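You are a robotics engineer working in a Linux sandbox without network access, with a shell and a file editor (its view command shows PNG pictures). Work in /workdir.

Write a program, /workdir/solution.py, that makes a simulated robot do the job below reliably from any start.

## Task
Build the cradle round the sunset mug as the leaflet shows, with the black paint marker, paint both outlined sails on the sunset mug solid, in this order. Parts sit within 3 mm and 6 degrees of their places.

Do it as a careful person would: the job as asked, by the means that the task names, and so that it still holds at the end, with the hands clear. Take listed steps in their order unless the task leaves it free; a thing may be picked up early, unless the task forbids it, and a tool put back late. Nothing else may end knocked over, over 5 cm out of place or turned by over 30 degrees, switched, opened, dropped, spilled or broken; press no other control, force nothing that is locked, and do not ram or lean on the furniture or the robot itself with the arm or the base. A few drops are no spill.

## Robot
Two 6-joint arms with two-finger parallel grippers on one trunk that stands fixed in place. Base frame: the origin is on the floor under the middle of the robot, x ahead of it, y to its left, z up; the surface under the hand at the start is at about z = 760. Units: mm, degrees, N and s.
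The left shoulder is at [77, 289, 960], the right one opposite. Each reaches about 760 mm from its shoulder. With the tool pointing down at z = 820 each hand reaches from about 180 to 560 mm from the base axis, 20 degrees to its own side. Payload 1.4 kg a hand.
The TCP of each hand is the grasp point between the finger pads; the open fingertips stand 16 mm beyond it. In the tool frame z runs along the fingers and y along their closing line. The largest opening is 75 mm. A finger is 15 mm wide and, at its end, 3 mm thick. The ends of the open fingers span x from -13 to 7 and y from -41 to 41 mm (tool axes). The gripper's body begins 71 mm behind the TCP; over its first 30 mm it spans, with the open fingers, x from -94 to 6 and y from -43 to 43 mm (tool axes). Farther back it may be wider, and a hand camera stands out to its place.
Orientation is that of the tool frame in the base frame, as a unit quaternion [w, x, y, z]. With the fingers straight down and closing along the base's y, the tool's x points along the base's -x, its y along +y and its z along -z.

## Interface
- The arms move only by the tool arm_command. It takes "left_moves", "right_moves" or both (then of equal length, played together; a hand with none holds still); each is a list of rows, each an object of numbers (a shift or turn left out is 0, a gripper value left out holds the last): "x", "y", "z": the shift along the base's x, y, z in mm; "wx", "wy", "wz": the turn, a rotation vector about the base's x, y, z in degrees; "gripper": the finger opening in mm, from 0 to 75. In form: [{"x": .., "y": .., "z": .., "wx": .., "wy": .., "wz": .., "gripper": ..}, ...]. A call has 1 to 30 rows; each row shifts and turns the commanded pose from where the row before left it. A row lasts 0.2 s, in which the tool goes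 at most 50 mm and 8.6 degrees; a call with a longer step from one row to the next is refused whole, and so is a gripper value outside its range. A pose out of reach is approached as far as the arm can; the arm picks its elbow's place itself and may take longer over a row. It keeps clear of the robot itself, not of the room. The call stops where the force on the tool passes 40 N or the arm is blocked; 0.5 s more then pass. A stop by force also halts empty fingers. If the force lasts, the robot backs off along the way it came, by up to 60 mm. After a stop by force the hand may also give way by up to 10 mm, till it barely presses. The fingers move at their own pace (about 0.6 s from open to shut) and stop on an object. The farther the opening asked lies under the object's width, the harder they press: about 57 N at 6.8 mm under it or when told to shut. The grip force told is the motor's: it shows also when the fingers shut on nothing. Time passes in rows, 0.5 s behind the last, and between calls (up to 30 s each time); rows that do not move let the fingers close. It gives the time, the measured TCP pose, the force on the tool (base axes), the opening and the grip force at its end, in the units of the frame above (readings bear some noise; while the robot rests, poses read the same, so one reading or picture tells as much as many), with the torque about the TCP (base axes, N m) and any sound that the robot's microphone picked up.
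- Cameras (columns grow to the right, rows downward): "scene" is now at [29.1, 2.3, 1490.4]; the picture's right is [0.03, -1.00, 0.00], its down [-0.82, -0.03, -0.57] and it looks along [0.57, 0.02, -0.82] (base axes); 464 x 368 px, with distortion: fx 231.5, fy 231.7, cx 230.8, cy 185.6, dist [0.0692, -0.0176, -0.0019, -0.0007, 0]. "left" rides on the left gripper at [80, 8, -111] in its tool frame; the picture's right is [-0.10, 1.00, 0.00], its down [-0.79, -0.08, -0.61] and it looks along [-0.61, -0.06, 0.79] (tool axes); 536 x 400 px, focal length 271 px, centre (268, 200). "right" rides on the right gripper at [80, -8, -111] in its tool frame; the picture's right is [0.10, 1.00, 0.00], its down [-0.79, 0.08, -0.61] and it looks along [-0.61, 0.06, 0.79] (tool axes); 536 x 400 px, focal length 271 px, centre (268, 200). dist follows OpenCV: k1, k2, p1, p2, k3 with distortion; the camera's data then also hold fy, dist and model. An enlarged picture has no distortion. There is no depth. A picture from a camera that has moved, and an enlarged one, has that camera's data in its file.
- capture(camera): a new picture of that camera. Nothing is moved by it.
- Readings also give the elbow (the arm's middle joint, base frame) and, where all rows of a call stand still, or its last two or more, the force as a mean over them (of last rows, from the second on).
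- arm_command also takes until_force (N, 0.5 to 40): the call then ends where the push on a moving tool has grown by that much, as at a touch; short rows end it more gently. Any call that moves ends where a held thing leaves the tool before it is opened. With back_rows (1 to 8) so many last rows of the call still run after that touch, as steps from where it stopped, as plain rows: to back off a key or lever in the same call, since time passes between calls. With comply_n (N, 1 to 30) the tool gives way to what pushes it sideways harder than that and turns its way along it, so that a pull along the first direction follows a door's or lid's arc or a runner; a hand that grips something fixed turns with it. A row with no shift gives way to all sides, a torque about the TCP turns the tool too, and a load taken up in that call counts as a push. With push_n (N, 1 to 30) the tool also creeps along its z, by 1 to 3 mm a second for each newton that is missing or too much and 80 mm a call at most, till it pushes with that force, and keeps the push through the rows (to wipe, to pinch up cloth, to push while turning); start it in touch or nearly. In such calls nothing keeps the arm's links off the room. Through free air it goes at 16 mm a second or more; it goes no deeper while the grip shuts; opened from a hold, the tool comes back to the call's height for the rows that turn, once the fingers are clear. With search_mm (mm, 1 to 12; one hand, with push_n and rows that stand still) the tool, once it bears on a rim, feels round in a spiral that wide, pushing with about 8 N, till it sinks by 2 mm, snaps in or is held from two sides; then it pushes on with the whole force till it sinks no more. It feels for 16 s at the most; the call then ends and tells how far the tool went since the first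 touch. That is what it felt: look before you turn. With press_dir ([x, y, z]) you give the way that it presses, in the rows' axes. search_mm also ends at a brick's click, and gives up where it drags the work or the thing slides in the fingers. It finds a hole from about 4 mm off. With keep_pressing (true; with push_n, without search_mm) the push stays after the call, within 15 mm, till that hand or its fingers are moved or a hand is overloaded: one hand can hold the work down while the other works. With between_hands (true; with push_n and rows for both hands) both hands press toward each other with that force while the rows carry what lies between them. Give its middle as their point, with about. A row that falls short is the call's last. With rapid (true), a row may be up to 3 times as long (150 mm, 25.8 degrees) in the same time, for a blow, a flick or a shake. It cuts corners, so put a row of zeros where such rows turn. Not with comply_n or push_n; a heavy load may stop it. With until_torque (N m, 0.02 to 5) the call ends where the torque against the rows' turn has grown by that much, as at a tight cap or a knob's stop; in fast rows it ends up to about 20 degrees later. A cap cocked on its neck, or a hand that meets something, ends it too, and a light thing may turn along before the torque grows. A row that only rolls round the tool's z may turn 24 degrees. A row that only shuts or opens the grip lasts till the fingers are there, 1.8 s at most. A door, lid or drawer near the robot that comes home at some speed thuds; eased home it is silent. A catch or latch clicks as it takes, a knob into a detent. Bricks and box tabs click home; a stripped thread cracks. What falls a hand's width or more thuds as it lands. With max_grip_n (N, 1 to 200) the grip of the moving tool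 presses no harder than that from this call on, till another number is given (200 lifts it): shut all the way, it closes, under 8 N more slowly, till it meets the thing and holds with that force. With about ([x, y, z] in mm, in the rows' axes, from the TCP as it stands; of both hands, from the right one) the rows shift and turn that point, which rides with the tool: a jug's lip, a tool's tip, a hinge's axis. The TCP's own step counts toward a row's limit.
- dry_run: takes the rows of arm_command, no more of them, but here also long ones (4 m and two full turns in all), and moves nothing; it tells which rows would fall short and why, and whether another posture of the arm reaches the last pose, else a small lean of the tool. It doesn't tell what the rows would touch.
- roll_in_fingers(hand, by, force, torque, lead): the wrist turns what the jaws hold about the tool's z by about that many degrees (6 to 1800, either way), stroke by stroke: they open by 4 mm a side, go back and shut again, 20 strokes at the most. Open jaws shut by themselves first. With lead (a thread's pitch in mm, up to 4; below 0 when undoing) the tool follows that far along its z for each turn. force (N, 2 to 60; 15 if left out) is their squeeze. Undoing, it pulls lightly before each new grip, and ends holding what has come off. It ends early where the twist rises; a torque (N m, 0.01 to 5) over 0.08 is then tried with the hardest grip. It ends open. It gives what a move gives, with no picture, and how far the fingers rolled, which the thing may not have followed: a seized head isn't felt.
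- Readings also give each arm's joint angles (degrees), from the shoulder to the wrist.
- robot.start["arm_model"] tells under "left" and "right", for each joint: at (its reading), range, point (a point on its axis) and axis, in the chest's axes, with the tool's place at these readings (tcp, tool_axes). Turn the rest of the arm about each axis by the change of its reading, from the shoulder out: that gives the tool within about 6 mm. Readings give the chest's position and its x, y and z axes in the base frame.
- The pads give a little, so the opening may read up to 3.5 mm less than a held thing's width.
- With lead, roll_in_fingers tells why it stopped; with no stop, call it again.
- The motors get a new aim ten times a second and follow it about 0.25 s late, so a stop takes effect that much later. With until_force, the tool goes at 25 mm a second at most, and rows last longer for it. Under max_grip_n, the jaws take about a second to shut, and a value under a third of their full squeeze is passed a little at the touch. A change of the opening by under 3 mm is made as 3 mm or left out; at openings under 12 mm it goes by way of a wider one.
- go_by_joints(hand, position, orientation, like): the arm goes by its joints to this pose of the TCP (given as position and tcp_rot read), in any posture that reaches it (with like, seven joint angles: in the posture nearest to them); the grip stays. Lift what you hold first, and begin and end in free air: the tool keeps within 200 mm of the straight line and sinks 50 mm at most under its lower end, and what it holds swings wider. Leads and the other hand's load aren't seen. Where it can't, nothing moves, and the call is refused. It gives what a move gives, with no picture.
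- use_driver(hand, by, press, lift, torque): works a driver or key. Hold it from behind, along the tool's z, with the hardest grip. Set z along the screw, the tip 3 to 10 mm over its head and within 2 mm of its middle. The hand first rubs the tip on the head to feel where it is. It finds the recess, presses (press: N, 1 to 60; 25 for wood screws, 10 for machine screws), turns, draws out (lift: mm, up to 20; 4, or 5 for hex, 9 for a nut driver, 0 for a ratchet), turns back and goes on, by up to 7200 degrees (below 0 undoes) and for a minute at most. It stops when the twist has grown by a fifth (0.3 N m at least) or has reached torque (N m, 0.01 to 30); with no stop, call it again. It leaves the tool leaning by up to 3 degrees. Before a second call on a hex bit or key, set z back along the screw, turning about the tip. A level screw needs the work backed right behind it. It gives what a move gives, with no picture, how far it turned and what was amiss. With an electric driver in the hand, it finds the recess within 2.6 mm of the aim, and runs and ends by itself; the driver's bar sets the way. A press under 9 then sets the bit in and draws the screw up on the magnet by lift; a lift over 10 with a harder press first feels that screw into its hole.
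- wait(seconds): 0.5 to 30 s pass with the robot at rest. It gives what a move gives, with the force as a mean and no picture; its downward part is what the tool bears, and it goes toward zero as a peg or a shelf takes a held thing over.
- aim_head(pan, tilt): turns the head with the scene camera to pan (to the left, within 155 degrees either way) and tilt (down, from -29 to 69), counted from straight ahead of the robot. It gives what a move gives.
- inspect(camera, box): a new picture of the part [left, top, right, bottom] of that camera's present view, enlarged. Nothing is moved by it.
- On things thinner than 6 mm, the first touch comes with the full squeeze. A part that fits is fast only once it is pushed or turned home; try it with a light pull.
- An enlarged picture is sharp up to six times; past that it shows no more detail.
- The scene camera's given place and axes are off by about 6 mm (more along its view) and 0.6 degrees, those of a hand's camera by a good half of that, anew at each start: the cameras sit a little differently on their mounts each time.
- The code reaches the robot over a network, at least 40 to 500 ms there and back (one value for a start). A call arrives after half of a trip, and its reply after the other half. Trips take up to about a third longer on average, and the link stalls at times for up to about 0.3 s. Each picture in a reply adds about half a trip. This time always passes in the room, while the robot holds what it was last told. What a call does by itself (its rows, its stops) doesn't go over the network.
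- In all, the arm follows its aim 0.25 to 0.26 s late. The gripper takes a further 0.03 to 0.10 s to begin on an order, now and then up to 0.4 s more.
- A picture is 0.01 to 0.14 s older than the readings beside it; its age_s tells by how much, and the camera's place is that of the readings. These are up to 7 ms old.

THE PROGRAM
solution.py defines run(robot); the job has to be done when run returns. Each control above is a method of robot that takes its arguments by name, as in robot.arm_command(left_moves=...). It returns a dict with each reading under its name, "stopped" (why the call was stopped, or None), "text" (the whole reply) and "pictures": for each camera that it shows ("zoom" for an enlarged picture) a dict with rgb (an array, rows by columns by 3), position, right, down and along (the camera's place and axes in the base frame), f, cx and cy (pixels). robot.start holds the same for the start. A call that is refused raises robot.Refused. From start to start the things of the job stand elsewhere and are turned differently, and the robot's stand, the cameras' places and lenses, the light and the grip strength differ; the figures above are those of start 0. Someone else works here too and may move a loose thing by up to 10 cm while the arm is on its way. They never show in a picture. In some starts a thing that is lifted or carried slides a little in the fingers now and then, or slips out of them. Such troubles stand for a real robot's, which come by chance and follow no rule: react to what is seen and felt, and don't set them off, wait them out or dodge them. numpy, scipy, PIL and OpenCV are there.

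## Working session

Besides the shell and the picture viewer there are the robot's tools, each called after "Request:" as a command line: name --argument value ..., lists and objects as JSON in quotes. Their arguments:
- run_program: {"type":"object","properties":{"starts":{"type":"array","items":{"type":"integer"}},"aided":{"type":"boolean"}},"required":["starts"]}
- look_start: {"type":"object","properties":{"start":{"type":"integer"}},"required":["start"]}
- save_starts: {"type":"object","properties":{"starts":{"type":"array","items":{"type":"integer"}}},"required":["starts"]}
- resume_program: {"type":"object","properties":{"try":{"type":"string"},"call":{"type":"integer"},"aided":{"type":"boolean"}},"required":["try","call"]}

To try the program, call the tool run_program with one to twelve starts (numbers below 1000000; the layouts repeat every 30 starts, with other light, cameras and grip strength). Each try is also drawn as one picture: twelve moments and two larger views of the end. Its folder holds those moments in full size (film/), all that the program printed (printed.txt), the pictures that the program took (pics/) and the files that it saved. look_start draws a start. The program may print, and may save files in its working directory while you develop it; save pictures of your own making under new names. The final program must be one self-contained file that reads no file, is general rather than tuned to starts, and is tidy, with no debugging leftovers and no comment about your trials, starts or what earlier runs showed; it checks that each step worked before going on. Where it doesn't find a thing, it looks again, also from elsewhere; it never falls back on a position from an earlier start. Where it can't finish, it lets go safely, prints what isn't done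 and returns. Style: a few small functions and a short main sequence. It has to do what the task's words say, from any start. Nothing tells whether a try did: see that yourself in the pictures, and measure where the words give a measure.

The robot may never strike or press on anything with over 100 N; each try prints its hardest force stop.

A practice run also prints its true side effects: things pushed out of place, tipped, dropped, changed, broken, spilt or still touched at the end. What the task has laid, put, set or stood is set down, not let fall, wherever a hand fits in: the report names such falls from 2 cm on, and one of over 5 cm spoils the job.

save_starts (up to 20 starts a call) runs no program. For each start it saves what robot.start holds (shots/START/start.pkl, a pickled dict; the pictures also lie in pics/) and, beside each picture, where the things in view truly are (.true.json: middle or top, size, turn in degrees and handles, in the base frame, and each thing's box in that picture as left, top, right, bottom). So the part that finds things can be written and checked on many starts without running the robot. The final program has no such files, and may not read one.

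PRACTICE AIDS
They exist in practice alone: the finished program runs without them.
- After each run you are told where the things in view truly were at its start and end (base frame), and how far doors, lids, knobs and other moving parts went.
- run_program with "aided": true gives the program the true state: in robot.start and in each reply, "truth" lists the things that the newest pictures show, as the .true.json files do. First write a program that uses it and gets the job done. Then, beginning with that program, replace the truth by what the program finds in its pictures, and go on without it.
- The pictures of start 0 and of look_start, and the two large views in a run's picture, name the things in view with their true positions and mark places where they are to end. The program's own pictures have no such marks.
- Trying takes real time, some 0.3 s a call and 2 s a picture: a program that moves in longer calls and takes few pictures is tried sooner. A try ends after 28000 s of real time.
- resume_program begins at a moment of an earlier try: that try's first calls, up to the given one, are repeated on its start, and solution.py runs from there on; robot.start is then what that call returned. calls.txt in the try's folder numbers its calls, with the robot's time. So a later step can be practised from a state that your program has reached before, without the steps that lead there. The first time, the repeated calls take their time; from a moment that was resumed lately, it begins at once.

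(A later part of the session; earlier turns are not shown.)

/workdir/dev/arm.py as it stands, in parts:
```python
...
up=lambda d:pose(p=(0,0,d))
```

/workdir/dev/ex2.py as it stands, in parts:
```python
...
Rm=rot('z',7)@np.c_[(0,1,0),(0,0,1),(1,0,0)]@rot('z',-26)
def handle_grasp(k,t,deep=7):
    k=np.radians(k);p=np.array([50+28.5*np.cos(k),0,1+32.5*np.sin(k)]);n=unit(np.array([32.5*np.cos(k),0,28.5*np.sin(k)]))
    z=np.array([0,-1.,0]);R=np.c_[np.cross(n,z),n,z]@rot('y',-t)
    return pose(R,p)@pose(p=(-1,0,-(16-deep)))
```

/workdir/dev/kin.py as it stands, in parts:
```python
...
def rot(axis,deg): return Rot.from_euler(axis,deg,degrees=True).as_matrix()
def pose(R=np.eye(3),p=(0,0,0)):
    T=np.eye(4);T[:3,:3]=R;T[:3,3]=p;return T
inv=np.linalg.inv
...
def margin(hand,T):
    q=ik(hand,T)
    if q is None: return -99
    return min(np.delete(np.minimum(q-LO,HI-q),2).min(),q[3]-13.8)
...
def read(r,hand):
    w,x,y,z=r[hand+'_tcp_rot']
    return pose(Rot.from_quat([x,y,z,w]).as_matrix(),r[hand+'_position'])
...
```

```bash
cd /workdir/dev; cat > t8.py <<'EOF'
exec(open('kin.py').read())
import glob
L=pickle.load(open(sorted(glob.glob('../runs/*/sys.pkl'))[-1],'rb'))
for k in ('slow','fast','dith','still'):
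    print(k)
    for c,q,qj,w,d in L[k]: print(q,d[:3],np.array(w[:3]))
for j in range(6):
    A=L['j%d'%j]
    print(j,' '.join('%.2f'%a[1][j] for a in A));print('   others sd',np.std([a[1] for a in A],0))
EOF
python3 t8.py
```

```text
slow
[-0.49 -0.34 -0.52  0.62 -0.76 -0.46] [ 0.9 -0.1  3.4] [ 0.7 -1.9  2.4]
[ 0.04 -0.3  -0.31  0.21 -0.12 -0.15] [0.6 0.9 3. ] [ 0.6 -0.9  1.5]
[ 0.04 -0.32 -0.46  0.55 -0.04 -0.15] [0.4 0.5 3.1] [ 2.2 -0.7  1.8]
[-0.38 -0.47 -0.34  0.47 -0.59 -0.32] [ 0.6 -0.1  3.2] [ 0.5 -1.4  2.3]
[-0.31 -0.37 -0.48  0.66 -0.4  -0.18] [ 0.6 -0.2  3.1] [ 0.4 -0.8  2.7]
[-0.07 -0.15 -0.54  0.54 -0.11 -0.1 ] [0.8 0.4 2.9] [ 0.5 -1.5  1.3]
[-0.21 -0.56 -0.58  1.   -0.27 -0.27] [ 0.2 -0.4  3.7] [-0.4 -1.1  2.6]
[-0.31 -0.49 -0.39  0.53 -0.53 -0.28] [0.5 0.1 3.4] [ 1.1 -2.3  2. ]
fast
[-0.02 -0.33 -0.58  0.8   0.03 -0.12] [0.5 0.  3.3] [ 2.6 -0.6  0.8]
[ 0.06 -0.57 -0.54  1.04  0.16  0.05] [-0.2 -0.3  3.4] [ 1.  -2.4  1.9]
[-0.13 -0.52 -0.66  0.96 -0.03 -0.2 ] [ 0.7 -0.4  4.2] [ 2.  -1.6  2.6]
[-0.22 -0.67 -0.38  0.6  -0.18 -0.  ] [ 0.6 -0.3  4. ] [ 0.8 -0.1  2.6]
[-0.05 -0.34 -0.4   0.51  0.09 -0.06] [ 0.7 -0.2  2.9] [ 1.1 -1.5  2.3]
[ 0.11 -0.4  -0.72  0.94  0.27 -0.11] [0.7 0.1 4.2] [ 1.3 -0.7  2.6]
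[ 0.09 -0.98  0.05  0.28  0.17 -0.04] [-0.3 -0.3  3.3] [0.6 0.5 1.6]
[ 0.2  -0.24 -0.53  0.61  0.48 -0.01] [0.8 0.  3.1] [0.8 1.9 0.3]
dith
[ 0.3  -0.05 -0.01  0.37  0.34  0.4 ] [-1.3  0.1 -0.8] [0.5 1.  0.1]
[0.2  0.22 0.21 0.18 0.44 0.13] [-1.3 -1.1 -3. ] [-0.2 -0.6 -0.8]
[ 0.16 -0.25  0.16  0.05  0.34  0.06] [-0.5 -0.5 -0.1] [-0.3  0.9  1.3]
[0.21 0.03 0.   0.24 0.53 0.06] [-0.4 -0.8 -0.8] [ 0.2 -0.1 -0.4]
[ 0.08 -0.1   0.27 -0.05  0.38 -0.17] [-0.4 -1.3 -1.3] [-0.1  0.1 -0.5]
[ 0.13 -0.33  0.2   0.1   0.46  0.09] [-0.5 -1.1 -0.2] [-0.2 -0.1  0.7]
[-0.02 -0.23  0.27  0.08  0.31 -0.22] [-0.5 -1.7 -1.1] [ 0.   0.3 -0.3]
[-0.12 -0.16  0.19  0.43  0.16  0.08] [-1.2 -2.  -1.9] [-1.6  0.3 -1.1]
still
[-0.12 -0.16  0.19  0.43  0.16  0.08] [-1.2 -2.  -1.9] [-0.5  0.1 -0.7]
[-0.12 -0.16  0.19  0.43  0.16  0.08] [-1.2 -2.  -1.9] [-0.7 -0.7 -0.1]
[-0.12 -0.16  0.19  0.43  0.16  0.08] [-1.2 -2.  -1.9] [-1.6  0.9 -1.4]
0 -0.12 0.03 0.21 0.08 0.27 0.41 0.74 0.98 1.13 1.30 1.53 1.61 1.63 1.65 1.63 1.63 1.40 1.38 1.40 1.23 1.11 1.08 0.86 0.64 0.59 0.49 0.25 0.13
   others sd [0.57 0.05 0.05 0.06 0.1  0.05]
1 -0.29 -0.32 -0.27 -0.08 -0.09 0.13 0.52 0.65 0.65 0.89 0.88 1.26 1.26 1.46 1.46 1.44 1.44 1.44 1.38 1.35 1.25 0.85 0.85 0.84 0.77 0.62 0.49 0.17
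   others sd [0.15 0.59 0.05 0.11 0.14 0.05]
2 0.39 0.37 0.31 0.58 0.61 0.64 0.92 1.26 1.27 1.39 1.37 1.69 1.79 1.86 1.87 1.88 1.86 1.87 1.93 1.90 1.78 1.56 1.45 1.27 1.23 0.90 0.89 0.65
   others sd [0.11 0.09 0.54 0.11 0.11 0.06]
3 0.20 0.44 0.47 0.53 0.70 0.72 0.86 0.73 1.53 1.54 1.71 1.70 1.97 1.97 1.97 1.99 2.11 2.00 2.10 1.76 1.75 1.75 1.57 1.57 1.39 1.39 0.97 0.91
   others sd [0.08 0.07 0.09 0.58 0.08 0.06]
4 0.19 0.12 0.35 0.81 0.86 0.73 0.70 1.21 1.23 1.16 1.42 1.46 1.80 1.57 1.57 1.53 1.70 1.72 1.72 1.46 1.68 1.17 1.17 0.99 1.07 0.67 0.43 0.46
   others sd [0.1  0.08 0.05 0.16 0.49 0.05]
5 -0.06 0.05 0.05 0.05 0.35 0.35 0.35 0.86 0.88 1.26 1.33 1.33 1.77 1.79 1.79 1.79 1.83 1.83 1.83 1.40 1.40 0.86 0.93 0.93 0.93 0.36 0.36 0.36
   others sd [0.12 0.05 0.05 0.06 0.17 0.64]
```

```bash
cd /workdir; ls; ls dev runs; wc -l dev/*.py
```

```text
dev
pics
runs
shots
solution.py
start0
dev:
arm.py
e1.py
e_mug.py
e_survey.py
ex.py
ex2.py
kin.py
models.py
mont.py
shapefit.py
sys1.pkl
t1.py
t2.py
t3.py
t4.py
t5.py
t6.py
t7.py
t8.py
vis.py

runs:
002_start1
004_start1
005_start0
006_start0
007_start0
008_start1
009_start1
010_start0
011_start0
012_start5
   40 dev/arm.py
   18 dev/e1.py
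   27 dev/e_mug.py
   12 dev/e_survey.py
   31 dev/ex.py
   37 dev/ex2.py
   48 dev/kin.py
   19 dev/models.py
   14 dev/mont.py
   32 dev/shapefit.py
    7 dev/t1.py
    5 dev/t2.py
   13 dev/t3.py
   11 dev/t4.py
   41 dev/t5.py
   26 dev/t6.py
    6 dev/t7.py
    9 dev/t8.py
  119 dev/vis.py
  515 total
```

```bash
cd /workdir/dev; cat kin.py vis.py models.py
```

```text
import numpy as np, cv2, time, pickle
from scipy.spatial.transform import Rotation as Rot
np.set_printoptions(precision=2,suppress=True,linewidth=200)
SIDE={'left':1,'right':-1}
def rot(axis,deg): return Rot.from_euler(axis,deg,degrees=True).as_matrix()
def pose(R=np.eye(3),p=(0,0,0)):
    T=np.eye(4);T[:3,:3]=R;T[:3,3]=p;return T
inv=np.linalg.inv
TOOL0=np.array([[0,0,1.],[0,1,0],[-1,0,0]])
def fk(hand,q):
    s=-SIDE[hand]
    T=pose(rot('z',s*q[0]),(60,300*SIDE[hand],960))@pose(rot('y',q[1]),(20,0,0))@pose(rot('y',q[3]-90),(0,0,264))@pose(rot('y',q[4]),(245,0,60))
    return T@pose(rot('z',-s*(q[5]-90)),(74,0,0))@pose(rot('x',s*q[6]))@pose(TOOL0,(166.3,0,-44))
LO=np.array([-148,-88,-1,2,-88,2,-118.]);HI=np.array([173,118,1,175,88,178,118.])
def ik(hand,T):
    s=-SIDE[hand]
    w=T[:3,3]-166.3*T[:3,2]-44*T[:3,0]-(60,300*SIDE[hand],960)
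    yaw=np.degrees(np.arctan2(w[1],w[0]))
    pitch,side,roll=Rot.from_matrix(rot('z',-yaw)@T[:3,:3]@TOOL0.T).as_euler('YZX',degrees=True)
    r=np.hypot(w[0],w[1])-20-74*np.cos(np.radians(pitch)); h=w[2]+74*np.sin(np.radians(pitch))
    d=np.hypot(r,h);a,b=264,np.hypot(245,60)
    if d>a+b or d<20: return None
    sh=np.degrees(np.arctan2(r,h)-np.arccos((a*a+d*d-b*b)/(2*a*d)))
    el=180-np.degrees(np.arccos((a*a+b*b-d*d)/(2*a*b)))+np.degrees(np.arctan2(60,245))
    return np.array([s*yaw,sh,0,el,pitch-sh-el+90,90-s*side,s*roll])
def margin(hand,T):
    q=ik(hand,T)
    if q is None: return -99
    return min(np.delete(np.minimum(q-LO,HI-q),2).min(),q[3]-13.8)
def tool(p,yaw=0,tilt=0,roll=0):
    return pose(rot('z',yaw)@rot('y',-tilt)@rot('z',roll)@np.diag([-1.,1,-1]),p)
def read(r,hand):
    w,x,y,z=r[hand+'_tcp_rot']
    return pose(Rot.from_quat([x,y,z,w]).as_matrix(),r[hand+'_position'])
def rv(R): return Rot.from_matrix(R[:3,:3]).as_rotvec(degrees=True)
def rows(A,B,mm=40,deg=8,**kw):
    d=B[:3,3]-A[:3,3];w=rv(B[:3,:3]@A[:3,:3].T)
    n=int(max(1,np.ceil(np.linalg.norm(d)/mm),np.ceil(np.linalg.norm(w)/deg)))
    return [dict(zip(('x','y','z','wx','wy','wz'),map(float,np.r_[d,w]/n)),**kw)]*n
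JI=[0,1,3,4,5,6]
def jac(hand,q):
    T=fk(hand,q);J=[]
    for j in JI:
        U=fk(hand,q+np.eye(7)[j]*.01);J.append(np.r_[U[:3,3]-T[:3,3],rv(U@inv(T))]/.01)
    return np.array(J).T
def torques(r,hand):
    J=jac(hand,np.array(r[hand+'_joint angles']))
    return J[:3].T@r[hand+'_wrist_force']*.0573+J[3:].T@r[hand+'_wrist_torque']
from scipy.spatial import ConvexHull
from itertools import product
def apply(T,p): return np.asarray(p,float)@T[:3,:3].T+T[:3,3]
def unit(v): return v/np.maximum(np.linalg.norm(v,axis=-1,keepdims=True),1e-9)
def twist(x): return pose(Rot.from_rotvec(x[3:],degrees=True).as_matrix(),x[:3])
def ring(r,at=(0,0,0),n=32):
    a=np.arange(n)*2*np.pi/n
    return np.c_[r*np.cos(a),r*np.sin(a),0*a]+at
def rect(w,h,at,r=0):
    c=np.array([(1,1,0),(-1,1,0),(-1,-1,0),(1,-1,0)])*(w/2-r,h/2-r,0)+at
    return np.vstack([np.roll(ring(r,p,12),-3*k,0)[:4] for k,p in enumerate(c)]) if r else c
def block(w,h,z0,z1,x=0,y=0): return [rect(w,h,(x,y,z)) for z in (z0,z1)]
def cushion(w,h,z0,z1,r):
    e=[(r*(1-np.cos(a)),r*np.sin(a)+.05) for a in np.radians([0,30,60,90])]
    return [rect(w-2*(r-k),h-2*(r-k),(0,0,z),k) for z,k in [(z0+d,k) for d,k in e]+[(z1-d,k) for d,k in e[::-1]]]
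def lathe(profile,n=32): return [ring(r,(0,0,z),n) for r,z in profile]
class Shape:
    def __init__(s,lofts,marks=()):
        s.hulls=[];E=[];s.solids=[]
        for V in map(np.array,lofts):
            W=np.roll(V,-1,1)
            N=unit(np.cross(W[1:]-V[:-1],V[1:]-W[:-1]))
            caps=[unit(np.cross(V[k],W[k]).sum(0))*sg+0*V[:1] for k,sg in ((0,-1),(-1,1))]
            M=np.vstack([caps[0],N,caps[1]])
            E+=[np.dstack(e).reshape(-1,12) for e in ((V,W,M[:-1],M[1:]),(V[:-1],V[1:],N,np.roll(N,1,1)))]
            parts=[ConvexHull(np.vstack(V[i:i+2])) for i in range(len(V)-1)]
            whole=ConvexHull(np.vstack(V))
            for h in [whole] if whole.volume<1.001*sum(p.volume for p in parts) else parts:
                s.hulls.append(np.unique(h.equations.round(5),axis=0));s.solids.append(h.points[h.vertices])
        E=np.vstack(E)
        E=[np.c_[E,(E[:,6:9]*E[:,9:]).sum(1)<.6]]
        for loop,n in marks:
            E+=[np.r_[a,b,n,n,1] for a,b in zip(loop,np.roll(loop,1,0))]
        s.E=np.vstack(E)
    def hides(s,eye,pts,eps=.15):
        out=np.zeros(len(pts),bool)
        for H in s.hulls:
            a=H[:,:3]@eye+H[:,3]+eps; d=(pts-eye)@H[:,:3].T
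            t=-a/np.where(abs(d)<1e-9,1e-9,d)
            out|=np.where(d<0,t,0).max(1)<np.where(d>=0,t,1).min(1).clip(None,1)
        return out
    def outline(s,eye,step):
        E=s.E;v=eye-E[:,:3]
        f1=(v*E[:,6:9]).sum(1)>0;f2=(v*E[:,9:12]).sum(1)>0
        E=E[(f1!=f2)|(f1&(E[:,12]>0))]
        d=E[:,3:6]-E[:,:3];L=np.linalg.norm(d,axis=1);c=np.cumsum(L)
        t=np.arange(step/2,c[-1],step);i=np.searchsorted(c,t)
        P=E[i,3:6]-d[i]*((c[i]-t)/L[i])[:,None]
        ok=~s.hides(eye,P)
        return P[ok],unit(d[i])[ok]
class View:
    def __init__(s,p):
        u,_,vt=np.linalg.svd(np.c_[p['right'],p['down'],p['along']])
        s.T=pose(u@vt,p['position']);s.f=p['f'];s.c=np.array([p['cx'],p['cy']]);s.rgb=p['rgb']
        s.img=cv2.GaussianBlur((p['rgb'].astype(np.float32)/255)**2.2,(0,0),.7)
    def project(s,P):
        q=apply(inv(s.T),P);return q[...,:2]/q[...,2:]*s.f+s.c
    def ray(s,uv):
        uv=np.asarray(uv,float)
        return np.concatenate([(uv-s.c)/s.f,np.ones_like(uv[...,:1])],-1)@s.T[:3,:3].T
    def on_level(s,uv,z):
        d=s.ray(uv);return s.T[:3,3]+d*((z-s.T[2,3])/d[...,2:])
    def sample(s,uv,img=None):
        uv=uv.astype(np.float32)
        return cv2.remap(s.img if img is None else img,uv[...,0],uv[...,1],cv2.INTER_LINEAR,borderMode=cv2.BORDER_REPLICATE)
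    def inside(s,uv,m=3): return ((uv>m)&(uv<np.array(s.rgb.shape[1::-1])-1-m)).all(-1)
def find_edges(view,shape,T,reach):
    eye=apply(inv(T),view.T[:3,3])
    P,D=shape.outline(eye,4*np.linalg.norm(eye)/view.f)
    uv=view.project(apply(T,P));ok=view.inside(uv);P,D,uv=P[ok],D[ok],uv[ok]
    t=unit(view.project(apply(T,P+D*.1))-uv);n=t[:,::-1]*(1,-1)
    k=np.arange(-reach-2,reach+3.)
    prof=sum(view.sample(uv[:,None]+n[:,None]*k[:,None]+t[:,None]*o) for o in (-1.5,0,1.5))/3
    g=np.linalg.norm(prof[:,2:]-prof[:,:-2],axis=2)
    a,b,c=g[:,:-2],g[:,1:-1],g[:,2:]
    off=k[2:-2]+np.clip(.5*(a-c)/np.minimum(a-2*b+c,-1e-6),-.5,.5)
    seen=255*prof**(1/2.2)
    w=np.where((b>=a)&(b>c),np.clip((np.linalg.norm(seen[:,3:-1]-seen[:,1:-3],axis=2)-4)/20,0,1),0)
    return P,uv,n,off,w
def fit(shape,T,views,reaches=(24,12,6,3,3),sigma=(50,50,50,20,20,20)):
    T0=T;W=np.diag(1/np.square(sigma))
    for reach in reaches:
        found=[find_edges(v,shape,T,reach) for v in views]
        for s in reach*np.array([.6,.45,.3,.2]):
            H=W.copy();gr=-W@np.r_[T[:3,3]-T0[:3,3],rv(T@inv(T0))];hit=[]
            for v,(P,uv,n,off,w) in zip(views,found):
                X=apply(T,P);q=apply(inv(v.T),X)
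                now=((q[:,:2]/q[:,2:]*v.f+v.c-uv)*n).sum(1)
                J=np.c_[n,-(n*q[:,:2]).sum(1)/q[:,2]]*(v.f/q[:,2:])@v.T[:3,:3].T
                J=np.c_[J,np.radians(np.cross(X-T[:3,3],J))]
                e=off-now[:,None];p=w*np.exp(-.5*(e/s)**2);tot=p.sum(1)
                wt=tot/(tot+.15)/s**2;res=(p*e).sum(1)/(tot+1e-9)
                H+=J.T@(J*wt[:,None]);gr+=J.T@(wt*res);hit.append(tot>.1)
            x=np.linalg.solve(H,gr)
            T=pose(twist(x)[:3,:3]@T[:3,:3],T[:3,3]+x[:3])
    return T,np.concatenate(hit).mean()
def draw(view,items,scale=2):
    im=cv2.resize(view.rgb,None,fx=scale,fy=scale,interpolation=cv2.INTER_CUBIC)
    for shape,T in items:
        eye=apply(inv(T),view.T[:3,3])
        P,_=shape.outline(eye,3*np.linalg.norm(eye)/view.f)
        for u in (view.project(apply(T,P))+.5)*scale-.5:
            if abs(u).max()<5000: cv2.circle(im,tuple((u*16).round().astype(int).tolist()),12,(0,255,0),-1,cv2.LINE_AA,4)
    return im
def sheet(ims,cols,name='/workdir/pics/m.png'):
    h=max(i.shape[0] for i in ims);w=max(i.shape[1] for i in ims)
    o=np.zeros((h*((len(ims)+cols-1)//cols),w*cols,3),np.uint8)
    for k,i in enumerate(ims): o[k//cols*h:k//cols*h+i.shape[0],k%cols*w:k%cols*w+i.shape[1]]=i
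    cv2.imwrite(name,o[...,::-1])
def rectify(view,T,xr,yr,z,res):
    x,y=np.meshgrid(np.arange(xr[0],xr[1],res),np.arange(yr[1],yr[0],-res))
    im=view.sample(view.project(apply(T,np.dstack([x,y,0*x+z]))),view.rgb).copy()
    for a in range(int(np.ceil(xr[0]/10))*10,int(xr[1]),10):
        for b in range(int(np.ceil(yr[0]/10))*10,int(yr[1]),10):
            cv2.circle(im,(round((a-xr[0])/res),round((yr[1]-b)/res)),3 if a==b==0 else 1,(0,255,0),-1)
    return im
def loadpic(f):
    import json
    p=json.load(open(f+'.json'));p['rgb']=cv2.imread(f+'.png')[...,::-1].copy();return View(p)
UP=(0,0,1)
def mkbase(s1=-29,s2=31,y=7,sw=17.6,sl=67.6,h1=-56.8,h2=56.8,hx=-31,hy=64,r=7.8,px=-12,py=-63,pl=51.6,pw=25.6,lo=4):
    return Shape([block(146,170,lo,22)],[(m,UP) for m in (rect(sw,sl,(s1,y,22)),rect(sw,sl,(s2,y,22)),rect(pl,pw,(px,py,22)),ring(r,(h1,y,22)),ring(r,(h2,y,22)),ring(r,(hx,hy,22)))])
def mkvee(low=3,top=22,t=16):
    return Shape([[[(x,-t/2,-22),(x,t/2,-22),(x,t/2,z),(x,-t/2,z)] for x,z in ((-33,top),(0,low),(33,top))]])
def mkrest(a=15.6,b=37.6):
    return Shape([block(24,50,-33,33)],[(rect(a,b,(0,0,33)),UP)])
def mkpad(h=12,r=3,a=14,b=36,r2=1):
    return Shape([cushion(26,54,11-h,11,r),cushion(a,b,-11,5,r2)])
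def mkmug(R=41,fr=34,fh=7,cx=50,cz=1,ax=28.5,az=31.5,w=7,t=4.3,ring1=33.7,top=47.3):
    a=np.linspace(0,np.pi/2,5)
    S=lathe([(fr+(R-fr)*np.sin(k),-48+fh*(1-np.cos(k))) for k in a]+[(R,top)],48)
    sec=[[(cx+(ax+t*np.cos(b))*np.cos(k),w*np.sin(b),cz+(az+t*np.cos(b))*np.sin(k)) for b in np.arange(12)*np.pi/6] for k in np.radians(np.linspace(-110,110,15))]
    return Shape([S,sec],[(ring(ring1,(0,0,-48)),(0,0,-1))])
def mkmarker(r=6,z1=30.3,r1=4.6,z2=41.5,r2=3.8,z3=47,r3=2.6,z4=57.4,r4=2.1,rn=1.5):
    return Shape([lathe([(r-1,-62),(r,-61),(r,z1)],16),lathe([(r1,z1-1),(r1,z2),(r2,z2+.3),(r2,z3),(r3,z3+.3),(r4,z4)],16),lathe([(rn,z4-1),(rn,59),(1,61.2),(.4,62)],16)])
def mkpeg(c=1): return Shape([lathe([(7-c,-32),(7,-32+c),(7,32-c),(7-c,32)],24)],[(ring(7-c,(0,0,32)),UP)])
def mkboard(rx=104,rl=116,rw=30,rh=20,sx=-153,sw=30,sl=60,sh=20,a=15.6,b=37.6):
    return Shape([block(350,100,0,10),block(rl,rw,9,rh,rx),block(sw,sl,9,sh,sx)],[(rect(a,b,(sx,0,sh)),UP)])
```

```bash
cd /workdir/dev; cat ex.py ex2.py arm.py e_mug.py e_survey.py mont.py
```

```text
class X:
    def __init__(s,robot):
        s.robot=robot; s.r=robot.start; s.c={}; s.log=[]
        s.cmd={h:read(s.r,h) for h in SIDE}
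    def go(s,hand,T,opt={},quiet=False,**kw):
        A=s.cmd[hand]
        r=s.r=s.robot.arm_command(**{hand+'_moves':rows(A,T,**kw)},**opt)
        s.cmd[hand]=T
        B=read(r,hand)
        if not quiet: print(hand,'want',T[:3,3],'err',B[:3,3]-T[:3,3],r['stopped'],r[hand+'_wrist_force'],r[hand+'_gripper_width'],r['clock'])
        return r
    def cap(s,cam):
        s.c[cam]=s.robot.capture(camera=cam)['pictures'][cam]
        s.log.append((cam,s.c[cam],{k:v for k,v in s.r.items() if k!='pictures'}))
    def zoom(s,cam,p,half):
        c=s.c[cam];H,W=c['rgb'].shape[:2]
        d=np.array(p)-c['position']; z=d@c['along']
        u=c['cx']+c['f']*(d@c['right'])/z; v=c['cy']+c['f']*(d@c['down'])/z
        h=half*c['f']/z
        b=np.clip([u-h,v-h*.77,u+h,v+h*.77],0,[W,H,W,H]).astype(int).tolist()
        try:
            z=s.robot.inspect(camera=cam,box=b)['pictures']['zoom']
            s.log.append((cam,z,{k:v for k,v in s.r.items() if k!='pictures'}))
        except s.robot.Refused as e: print('refused',e)
    def look(s,hand,p,dist,yaw,tilt,half=None,roll=0):
        T=tool((0,0,0),yaw,tilt,roll)
        cam=np.array([80,8*SIDE[hand],-111]); d=np.array([-.3,0,.954])
        T[:3,3]=np.array(p)-T[:3,:3]@(cam+dist*d)
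        s.go(hand,T); s.cap(hand)
        if half: s.zoom(hand,p,half)
    def save(s): pickle.dump(s.log,open('log.pkl','wb'))
class Y(X):
    def __init__(s,robot):
        X.__init__(s,robot);s.D={h:np.eye(4) for h in SIDE};s.off={h:np.zeros(3) for h in SIDE}
    def tips(s,h):
        s.cap(h);v=View(s.c[h]);v.T=inv(read(s.r,h))@v.T
        m=(v.rgb.max(2)<110).astype(np.uint8);tips=[]
        for sg in (-1,1):
            u=v.project(np.array([6,sg*39,15.])).astype(int)
            ys,xs=np.nonzero(m[u[1]-20:u[1]+30,u[0]-22:u[0]+22]);k=ys<=ys.min()+1
            tips.append((u[0]-22+xs[k].mean(),u[1]-20+ys.min()-.5))
        a,b=v.ray(tips);t=np.linalg.lstsq(np.c_[-a,b],[0,76.8,0],rcond=None)[0]
        s.off[h]=(6,0,15)-(v.T[:3,3]+(a*t[0]+b*t[1])/2);print('cam off',s.off[h])
    def view(s,h):
        s.cap(h);v=View(s.c[h]);R=read(s.r,h);v.T=R@s.D[h]@pose(p=s.off[h])@inv(R)@v.T;return v
    def cal(s,h,S,T):
        v=s.view(h);R=s.true(h);best=(None,0)
        for a in (-6,-3,0,3,6):
            r=fit(S,R@twist([0,0,0,0,0,a])@inv(R)@T,[v],(24,12,6,3,3))
            if r[1]>best[1]: best=r
        s.D[h]=inv(read(s.r,h))@T@inv(best[0])@R;print('cal',best[1],s.D[h][:3,3],rv(s.D[h]))
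    def true(s,h): return read(s.r,h)@s.D[h]
    def to(s,h,T,n=1,opt={},**kw):
        for i in range(n):
            A=read(s.r,h);B=T@inv(s.D[h])
            s.r=s.robot.arm_command(**{h+'_moves':rows(A,B,**kw)},**opt)
        U=s.true(h);print('to',T[:3,3],'err',U[:3,3]-T[:3,3],rv(U@inv(T)),s.r['stopped'],s.r[h+'_gripper_width'],s.r[h+'_grip_force'],'m',round(margin(h,B)))
    def grip(s,h,w,**kw):
        s.r=s.robot.arm_command(**{h+'_moves':[{'gripper':w},{'x':0}]},**kw);print('grip',s.r[h+'_gripper_width'],s.r[h+'_grip_force'],s.r['stopped'])
    def truth(s,name,half=130):
        r=s.robot.capture(camera='scene');s.c['scene']=r['pictures']['scene']
        for t in r['truth']:
            if t['name']==name: print('   TRUTH',name,t['centre'],t['yaw'],t['tilt']);s.zoom('scene',t['centre'],half);return t
Rm=rot('z',7)@np.c_[(0,1,0),(0,0,1),(1,0,0)]@rot('z',-26)
def handle_grasp(k,t,deep=7):
    k=np.radians(k);p=np.array([50+28.5*np.cos(k),0,1+32.5*np.sin(k)]);n=unit(np.array([32.5*np.cos(k),0,28.5*np.sin(k)]))
    z=np.array([0,-1.,0]);R=np.c_[np.cross(n,z),n,z]@rot('y',-t)
    return pose(R,p)@pose(p=(-1,0,-(16-deep)))
STIFF=np.radians([80,80,80,10,10,10])*1000
def q7(q): return np.insert(q,2,0)
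def ik6(h,T):
    q=ik(h,T);return None if q is None else q[JI]
def diff(A,B): return np.r_[A[:3,3]-B[:3,3],rv(A@inv(B))]
def nudge(T,x): return pose(twist(x)[:3,:3]@T[:3,:3],T[:3,3]+x[:3])
class Arm:
    def __init__(s,robot,name):
        s.robot,s.name=robot,name;s.take(robot.start);s.aim=s.read.copy()
        s.lean=np.zeros(6);s.x=np.r_[np.zeros(6),.25,.7,.6,.45,.5,.5]
        s.P=np.diag(np.square([4,4,4,.4,.4,.4,.2,.3,.3,.3,.3,.3]))
    def take(s,r):
        s.r=r;s.read=read(r,s.name);s.q=ik6(s.name,s.read);s.width=r[s.name+'_gripper_width']
    def follow(s,goals,mm=40,deg=7,grip=None,push=(0,0,0,0,0,0),free=True):
        h=s.name;q=q0=s.q;out=[]
        for g in goals:
            J=jac(h,q7((q+g)/2));d=J@(g-q)
            n=int(max(np.linalg.norm(d[:3])/mm,np.linalg.norm(d[3:])/deg))+1
            for p in np.linspace(q,g,n+1)[1:]:
                s.lean=np.clip(s.lean+(p-q)/.1,-1,1);q=p
                J=jac(h,q7(q));f=np.array(push,float)
                give=(np.degrees(J[:3].T@f[:3])+J[3:].T@f[3:])/STIFF
                A=nudge(fk(h,q7(q+s.lean*s.x[6:]+give)),s.x[:6])
                out+=rows(s.aim,A,49,8.5,**({} if grip is None else {'gripper':grip}));s.aim=A
        for i in range(0,len(out),30): s.take(s.robot.arm_command(**{h+'_moves':out[i:i+30]}))
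        if free:
            H=np.c_[inv(J),np.diag(s.lean)];moved=abs(s.q-q0)>.25 if len(goals)==1 else abs(g-goals[-2])>.4
            s.P+=np.diag(np.square([.7,.7,.7,.07,.07,.07]+[.04]*6))
            K=s.P@H.T@inv(H@s.P@H.T+np.diag(np.where(moved,.1,.6)**2))
            s.x+=K@(q-s.q);s.P-=K@H@s.P
class Z(Y):
    def __init__(s,robot):
        Y.__init__(s,robot);s.a={h:Arm(robot,h) for h in SIDE}
    def go(s,h,T,gripper=None): s.a[h].follow([ik6(h,T)],grip=gripper);s.r=s.a[h].r
    def to(s,h,T,n=1,**kw):
        a=s.a[h];E=[]
        for i in range(n):
            a.follow([ik6(h,T@inv(s.D[h]))],**kw);s.r=a.r;E.append(diff(s.true(h),T).round(1))
        print('to',T[:3,3].round(),*[e[:3] for e in E],E[-1][3:],s.r['stopped'] or '',a.width)
up=lambda d:pose(p=(0,0,d))
def run(robot):
    x=Z(robot);h='right';a=x.a[h]
    x.go(h,tool((300,-350,880),0,0));x.tips(h)
    rng=np.random.default_rng(1)
    for k in range(5): x.to(h,tool(np.array((330,-200,850))+rng.uniform(-10,10,3),0,10),3)
    q=a.q.copy();E=[]
    for k in range(6):
        a.follow([q-(1,1.5,1.5,-1.5,1.5,1.5),q],free=False);E.append(a.q-q)
    print(np.array(E),a.x)
    x.look(h,(575,-355,780),260,15,25)
    x.cal(h,mkbase(),pose(p=(575,-355,760)))
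    Tm=pose(Rm,np.array((590,-165,792))-21*Rm[:,0])
    G=Tm@handle_grasp(-15,23,6)
    x.to(h,up(90)@G,grip=26)
    x.to(h,G@pose(p=(0,0,-25)),2,mm=15)
    x.to(h,G,1,mm=6,free=False,push=(0,0,-1.5,0,0,0));x.cap(h)
    x.grip(h,0,max_grip_n=15);x.grip(h,0,max_grip_n=200);x.cap(h);x.truth('sunset mug');a.take(x.r)
    G=x.true(h);c=Tm[:3,3]-G[:3,3];w=np.r_[0,0,3,np.cross(c,(0,0,3))]
    x.to(h,up(35)@G,1,mm=5,free=False,push=w);x.cap(h);x.truth('sunset mug')
    x.r=robot.wait(seconds=15);x.cap(h);x.truth('sunset mug')
    G2=up(35)@Tm@pose(rot('z',30))@inv(Tm)@G
    x.to(h,G2,1,mm=8,deg=4,free=False,push=w);x.cap(h);x.truth('sunset mug')
    x.r=robot.wait(seconds=15);x.cap(h);x.truth('sunset mug')
    x.to(h,up(35)@G,1,mm=8,deg=4,free=False,push=w)
    x.to(h,G,1,mm=5,free=False);x.grip(h,26);x.truth('sunset mug')
    x.to(h,G@pose(p=(0,0,-100)),mm=15)
    x.save()
def run(robot):
    x=X(robot)
    a,b=(rows(x.cmd[h],tool((200,560*SIDE[h],1000),60*SIDE[h],10)) for h in SIDE)
    n=max(len(a),len(b));pad=lambda r:r+[{'x':0}]*(n-len(r))
    robot.arm_command(left_moves=pad(a),right_moves=pad(b))
    x.r=robot.aim_head(pan=0,tilt=60)
    r=robot.capture(camera='scene');x.c['scene']=r['pictures']['scene'];x.log.append(('scene',x.c['scene'],r['truth']))
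    for px in (310,600):
        for py in (-330,20,370): x.zoom('scene',(px,py,760),205)
    for t in r['truth']:
        if t['name'] in ('hand rest','cork pad'): x.zoom('scene',t['centre'],120)
    x.save()
import sys
from PIL import Image, ImageDraw
def mont(files,out,cols=2,scale=1.0):
    ims=[Image.open(f).convert('RGB') for f in files]
    w=max(i.width for i in ims);h=max(i.height for i in ims)
    W=Image.new('RGB',(w*cols,h*((len(ims)+cols-1)//cols)))
    for i,im in enumerate(ims):
        W.paste(im,((i%cols)*w,(i//cols)*h))
    W=W.resize((int(W.width*scale),int(W.height*scale)),Image.LANCZOS)
    d=ImageDraw.Draw(W)
    for i,f in enumerate(files): d.text((int((i%cols)*w*scale)+2,int((i//cols)*h*scale)+2),f.split('/')[-1][:-4],fill=(0,255,0))
    W.save(out)
if __name__=='__main__':
    mont(sys.argv[3:],'/workdir/pics/m.png',int(sys.argv[1]),float(sys.argv[2]))
```

View /workdir/start0/pics/000_scene.png

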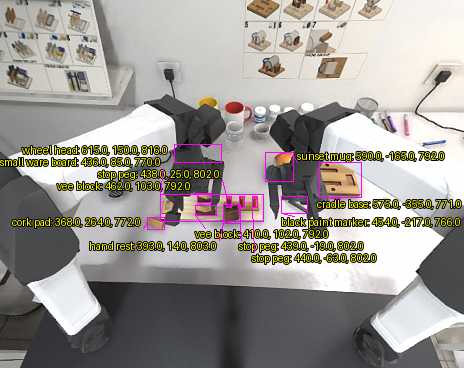

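```bash
cd /workdir/dev; cat > t9.py <<'E'
exec(open('kin.py').read());exec(open('vis.py').read());exec(open('models.py').read());exec(open('ex.py').read());exec(open('ex2.py').read());exec(open('arm.py').read())
Tm=pose(Rm,np.array((590,-165,792))-21*Rm[:,0])
for k in (-40,-25,-15,0):
  for t in (10,20,30,40):
    G=Tm@handle_grasp(k,t,6)
    G2=Tm@pose(rot('z',30))@inv(Tm)@G
    print(k,t,[round(margin('right',A)) for A in (G,up(40)@G,G@pose(p=(0,0,-60)),up(35)@G2)],G[:3,3],G[:3,2],G[:3,1])
E
python3 t9.py; ls ../runs/005_start0/pics ../runs/004_start1/pics | head -80
```

```text
-40 10 [-99, -99, -99, -99] [ 563.6  -118.19  778.92] [ 0.18 -0.32 -0.93] [-0.68  0.65 -0.35]
-40 20 [19, 9, 20, 34] [ 562.35 -119.39  779.11] [ 0.3  -0.19 -0.93] [-0.68  0.65 -0.35]
-40 30 [50, 46, 48, 55] [ 561.16 -120.68  779.02] [ 0.41 -0.06 -0.91] [-0.68  0.65 -0.35]
-40 40 [67, 65, 68, 67] [ 560.09 -122.01  778.65] [ 0.51  0.07 -0.86] [-0.68  0.65 -0.35]
-25 10 [-99, -99, -99, -99] [ 570.16 -113.62  777.1 ] [ 0.2  -0.35 -0.91] [-0.48  0.78 -0.41]
-25 20 [10, -99, 14, 32] [ 568.66 -114.52  777.13] [ 0.35 -0.25 -0.9 ] [-0.48  0.78 -0.41]
-25 30 [49, 46, 50, 57] [ 567.24 -115.52  776.88] [ 0.48 -0.15 -0.86] [-0.48  0.78 -0.41]
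-25 40 [66, 67, 69, 75] [ 565.94 -116.58  776.37] [ 0.6  -0.04 -0.8 ] [-0.48  0.78 -0.41]
-15 10 [-99, -99, -99, -99] [ 575.21 -111.36  776.3 ] [ 0.22 -0.37 -0.9 ] [-0.33  0.84 -0.43]
-15 20 [-99, -99, -99, 28] [ 573.6  -112.04  776.22] [ 0.37 -0.3  -0.88] [-0.33  0.84 -0.43]
-15 30 [47, 44, 50, 56] [ 572.07 -112.82  775.87] [ 0.52 -0.22 -0.83] [-0.33  0.84 -0.43]
-15 40 [64, 64, 62, 74] [ 570.68 -113.69  775.25] [ 0.65 -0.13 -0.75] [-0.33  0.84 -0.43]
0 10 [-99, -99, -99, -99] [ 583.41 -109.31  775.8 ] [ 0.22 -0.41 -0.89] [-0.11  0.89 -0.44]
0 20 [-99, -99, -99, 18] [ 581.71 -109.65  775.55] [ 0.39 -0.37 -0.84] [-0.11  0.89 -0.44]
0 30 [40, 37, 46, 51] [ 580.1  -110.1   775.03] [ 0.54 -0.32 -0.78] [-0.11  0.89 -0.44]
0 40 [54, 54, 52, 69] [ 578.63 -110.66  774.26] [ 0.68 -0.25 -0.69] [-0.11  0.89 -0.44]
../runs/004_start1/pics:
000_left.json
000_left.png
000_right.json
000_right.png
000_scene.json
000_scene.png
002_scene.json
002_scene.png
003_zoom.json
003_zoom.png
004_zoom.json
004_zoom.png
005_zoom.json
005_zoom.png
006_zoom.json
006_zoom.png
007_zoom.json
007_zoom.png
009_scene.json
009_scene.png

../runs/005_start0/pics:
000_left.json
000_left.png
000_right.json
000_right.png
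000_scene.json
000_scene.png
005_scene.json
005_scene.png
006_scene.json
006_scene.png
007_zoom.json
007_zoom.png
008_zoom.json
008_zoom.png
009_zoom.json
009_zoom.png
010_zoom.json
010_zoom.png
014_right.json
014_right.png
```

```bash
cd /workdir; python3 dev/mont.py 3 0.9 runs/004_start1/pics/00{2_scene,3_zoom,4_zoom,5_zoom,6_zoom,7_zoom}.png; ls runs/002_start1/pics runs/005_start0/pics | grep png | tr '\n' ' '
```

```text
000_left.png 000_right.png 000_scene.png 000_left.png 000_right.png 000_scene.png 005_scene.png 006_scene.png 007_zoom.png 008_zoom.png 009_zoom.png 010_zoom.png 014_right.png 
```

View /workdir/pics/m.png

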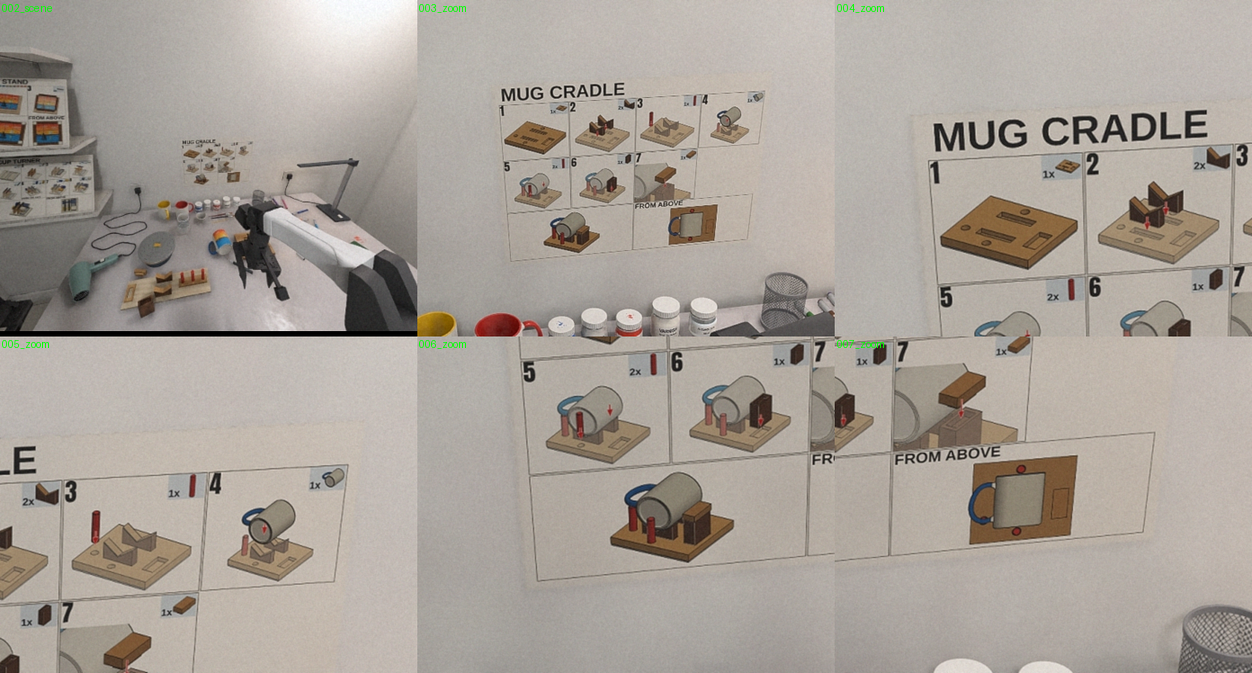

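```bash
cd /workdir/dev; sed -i 's/handle_grasp(-15,23,6)/handle_grasp(-15,29,6)/' e_mug.py; cat kin.py vis.py models.py ex.py ex2.py arm.py e_mug.py > ../solution.py
```

```text
(no output)
```

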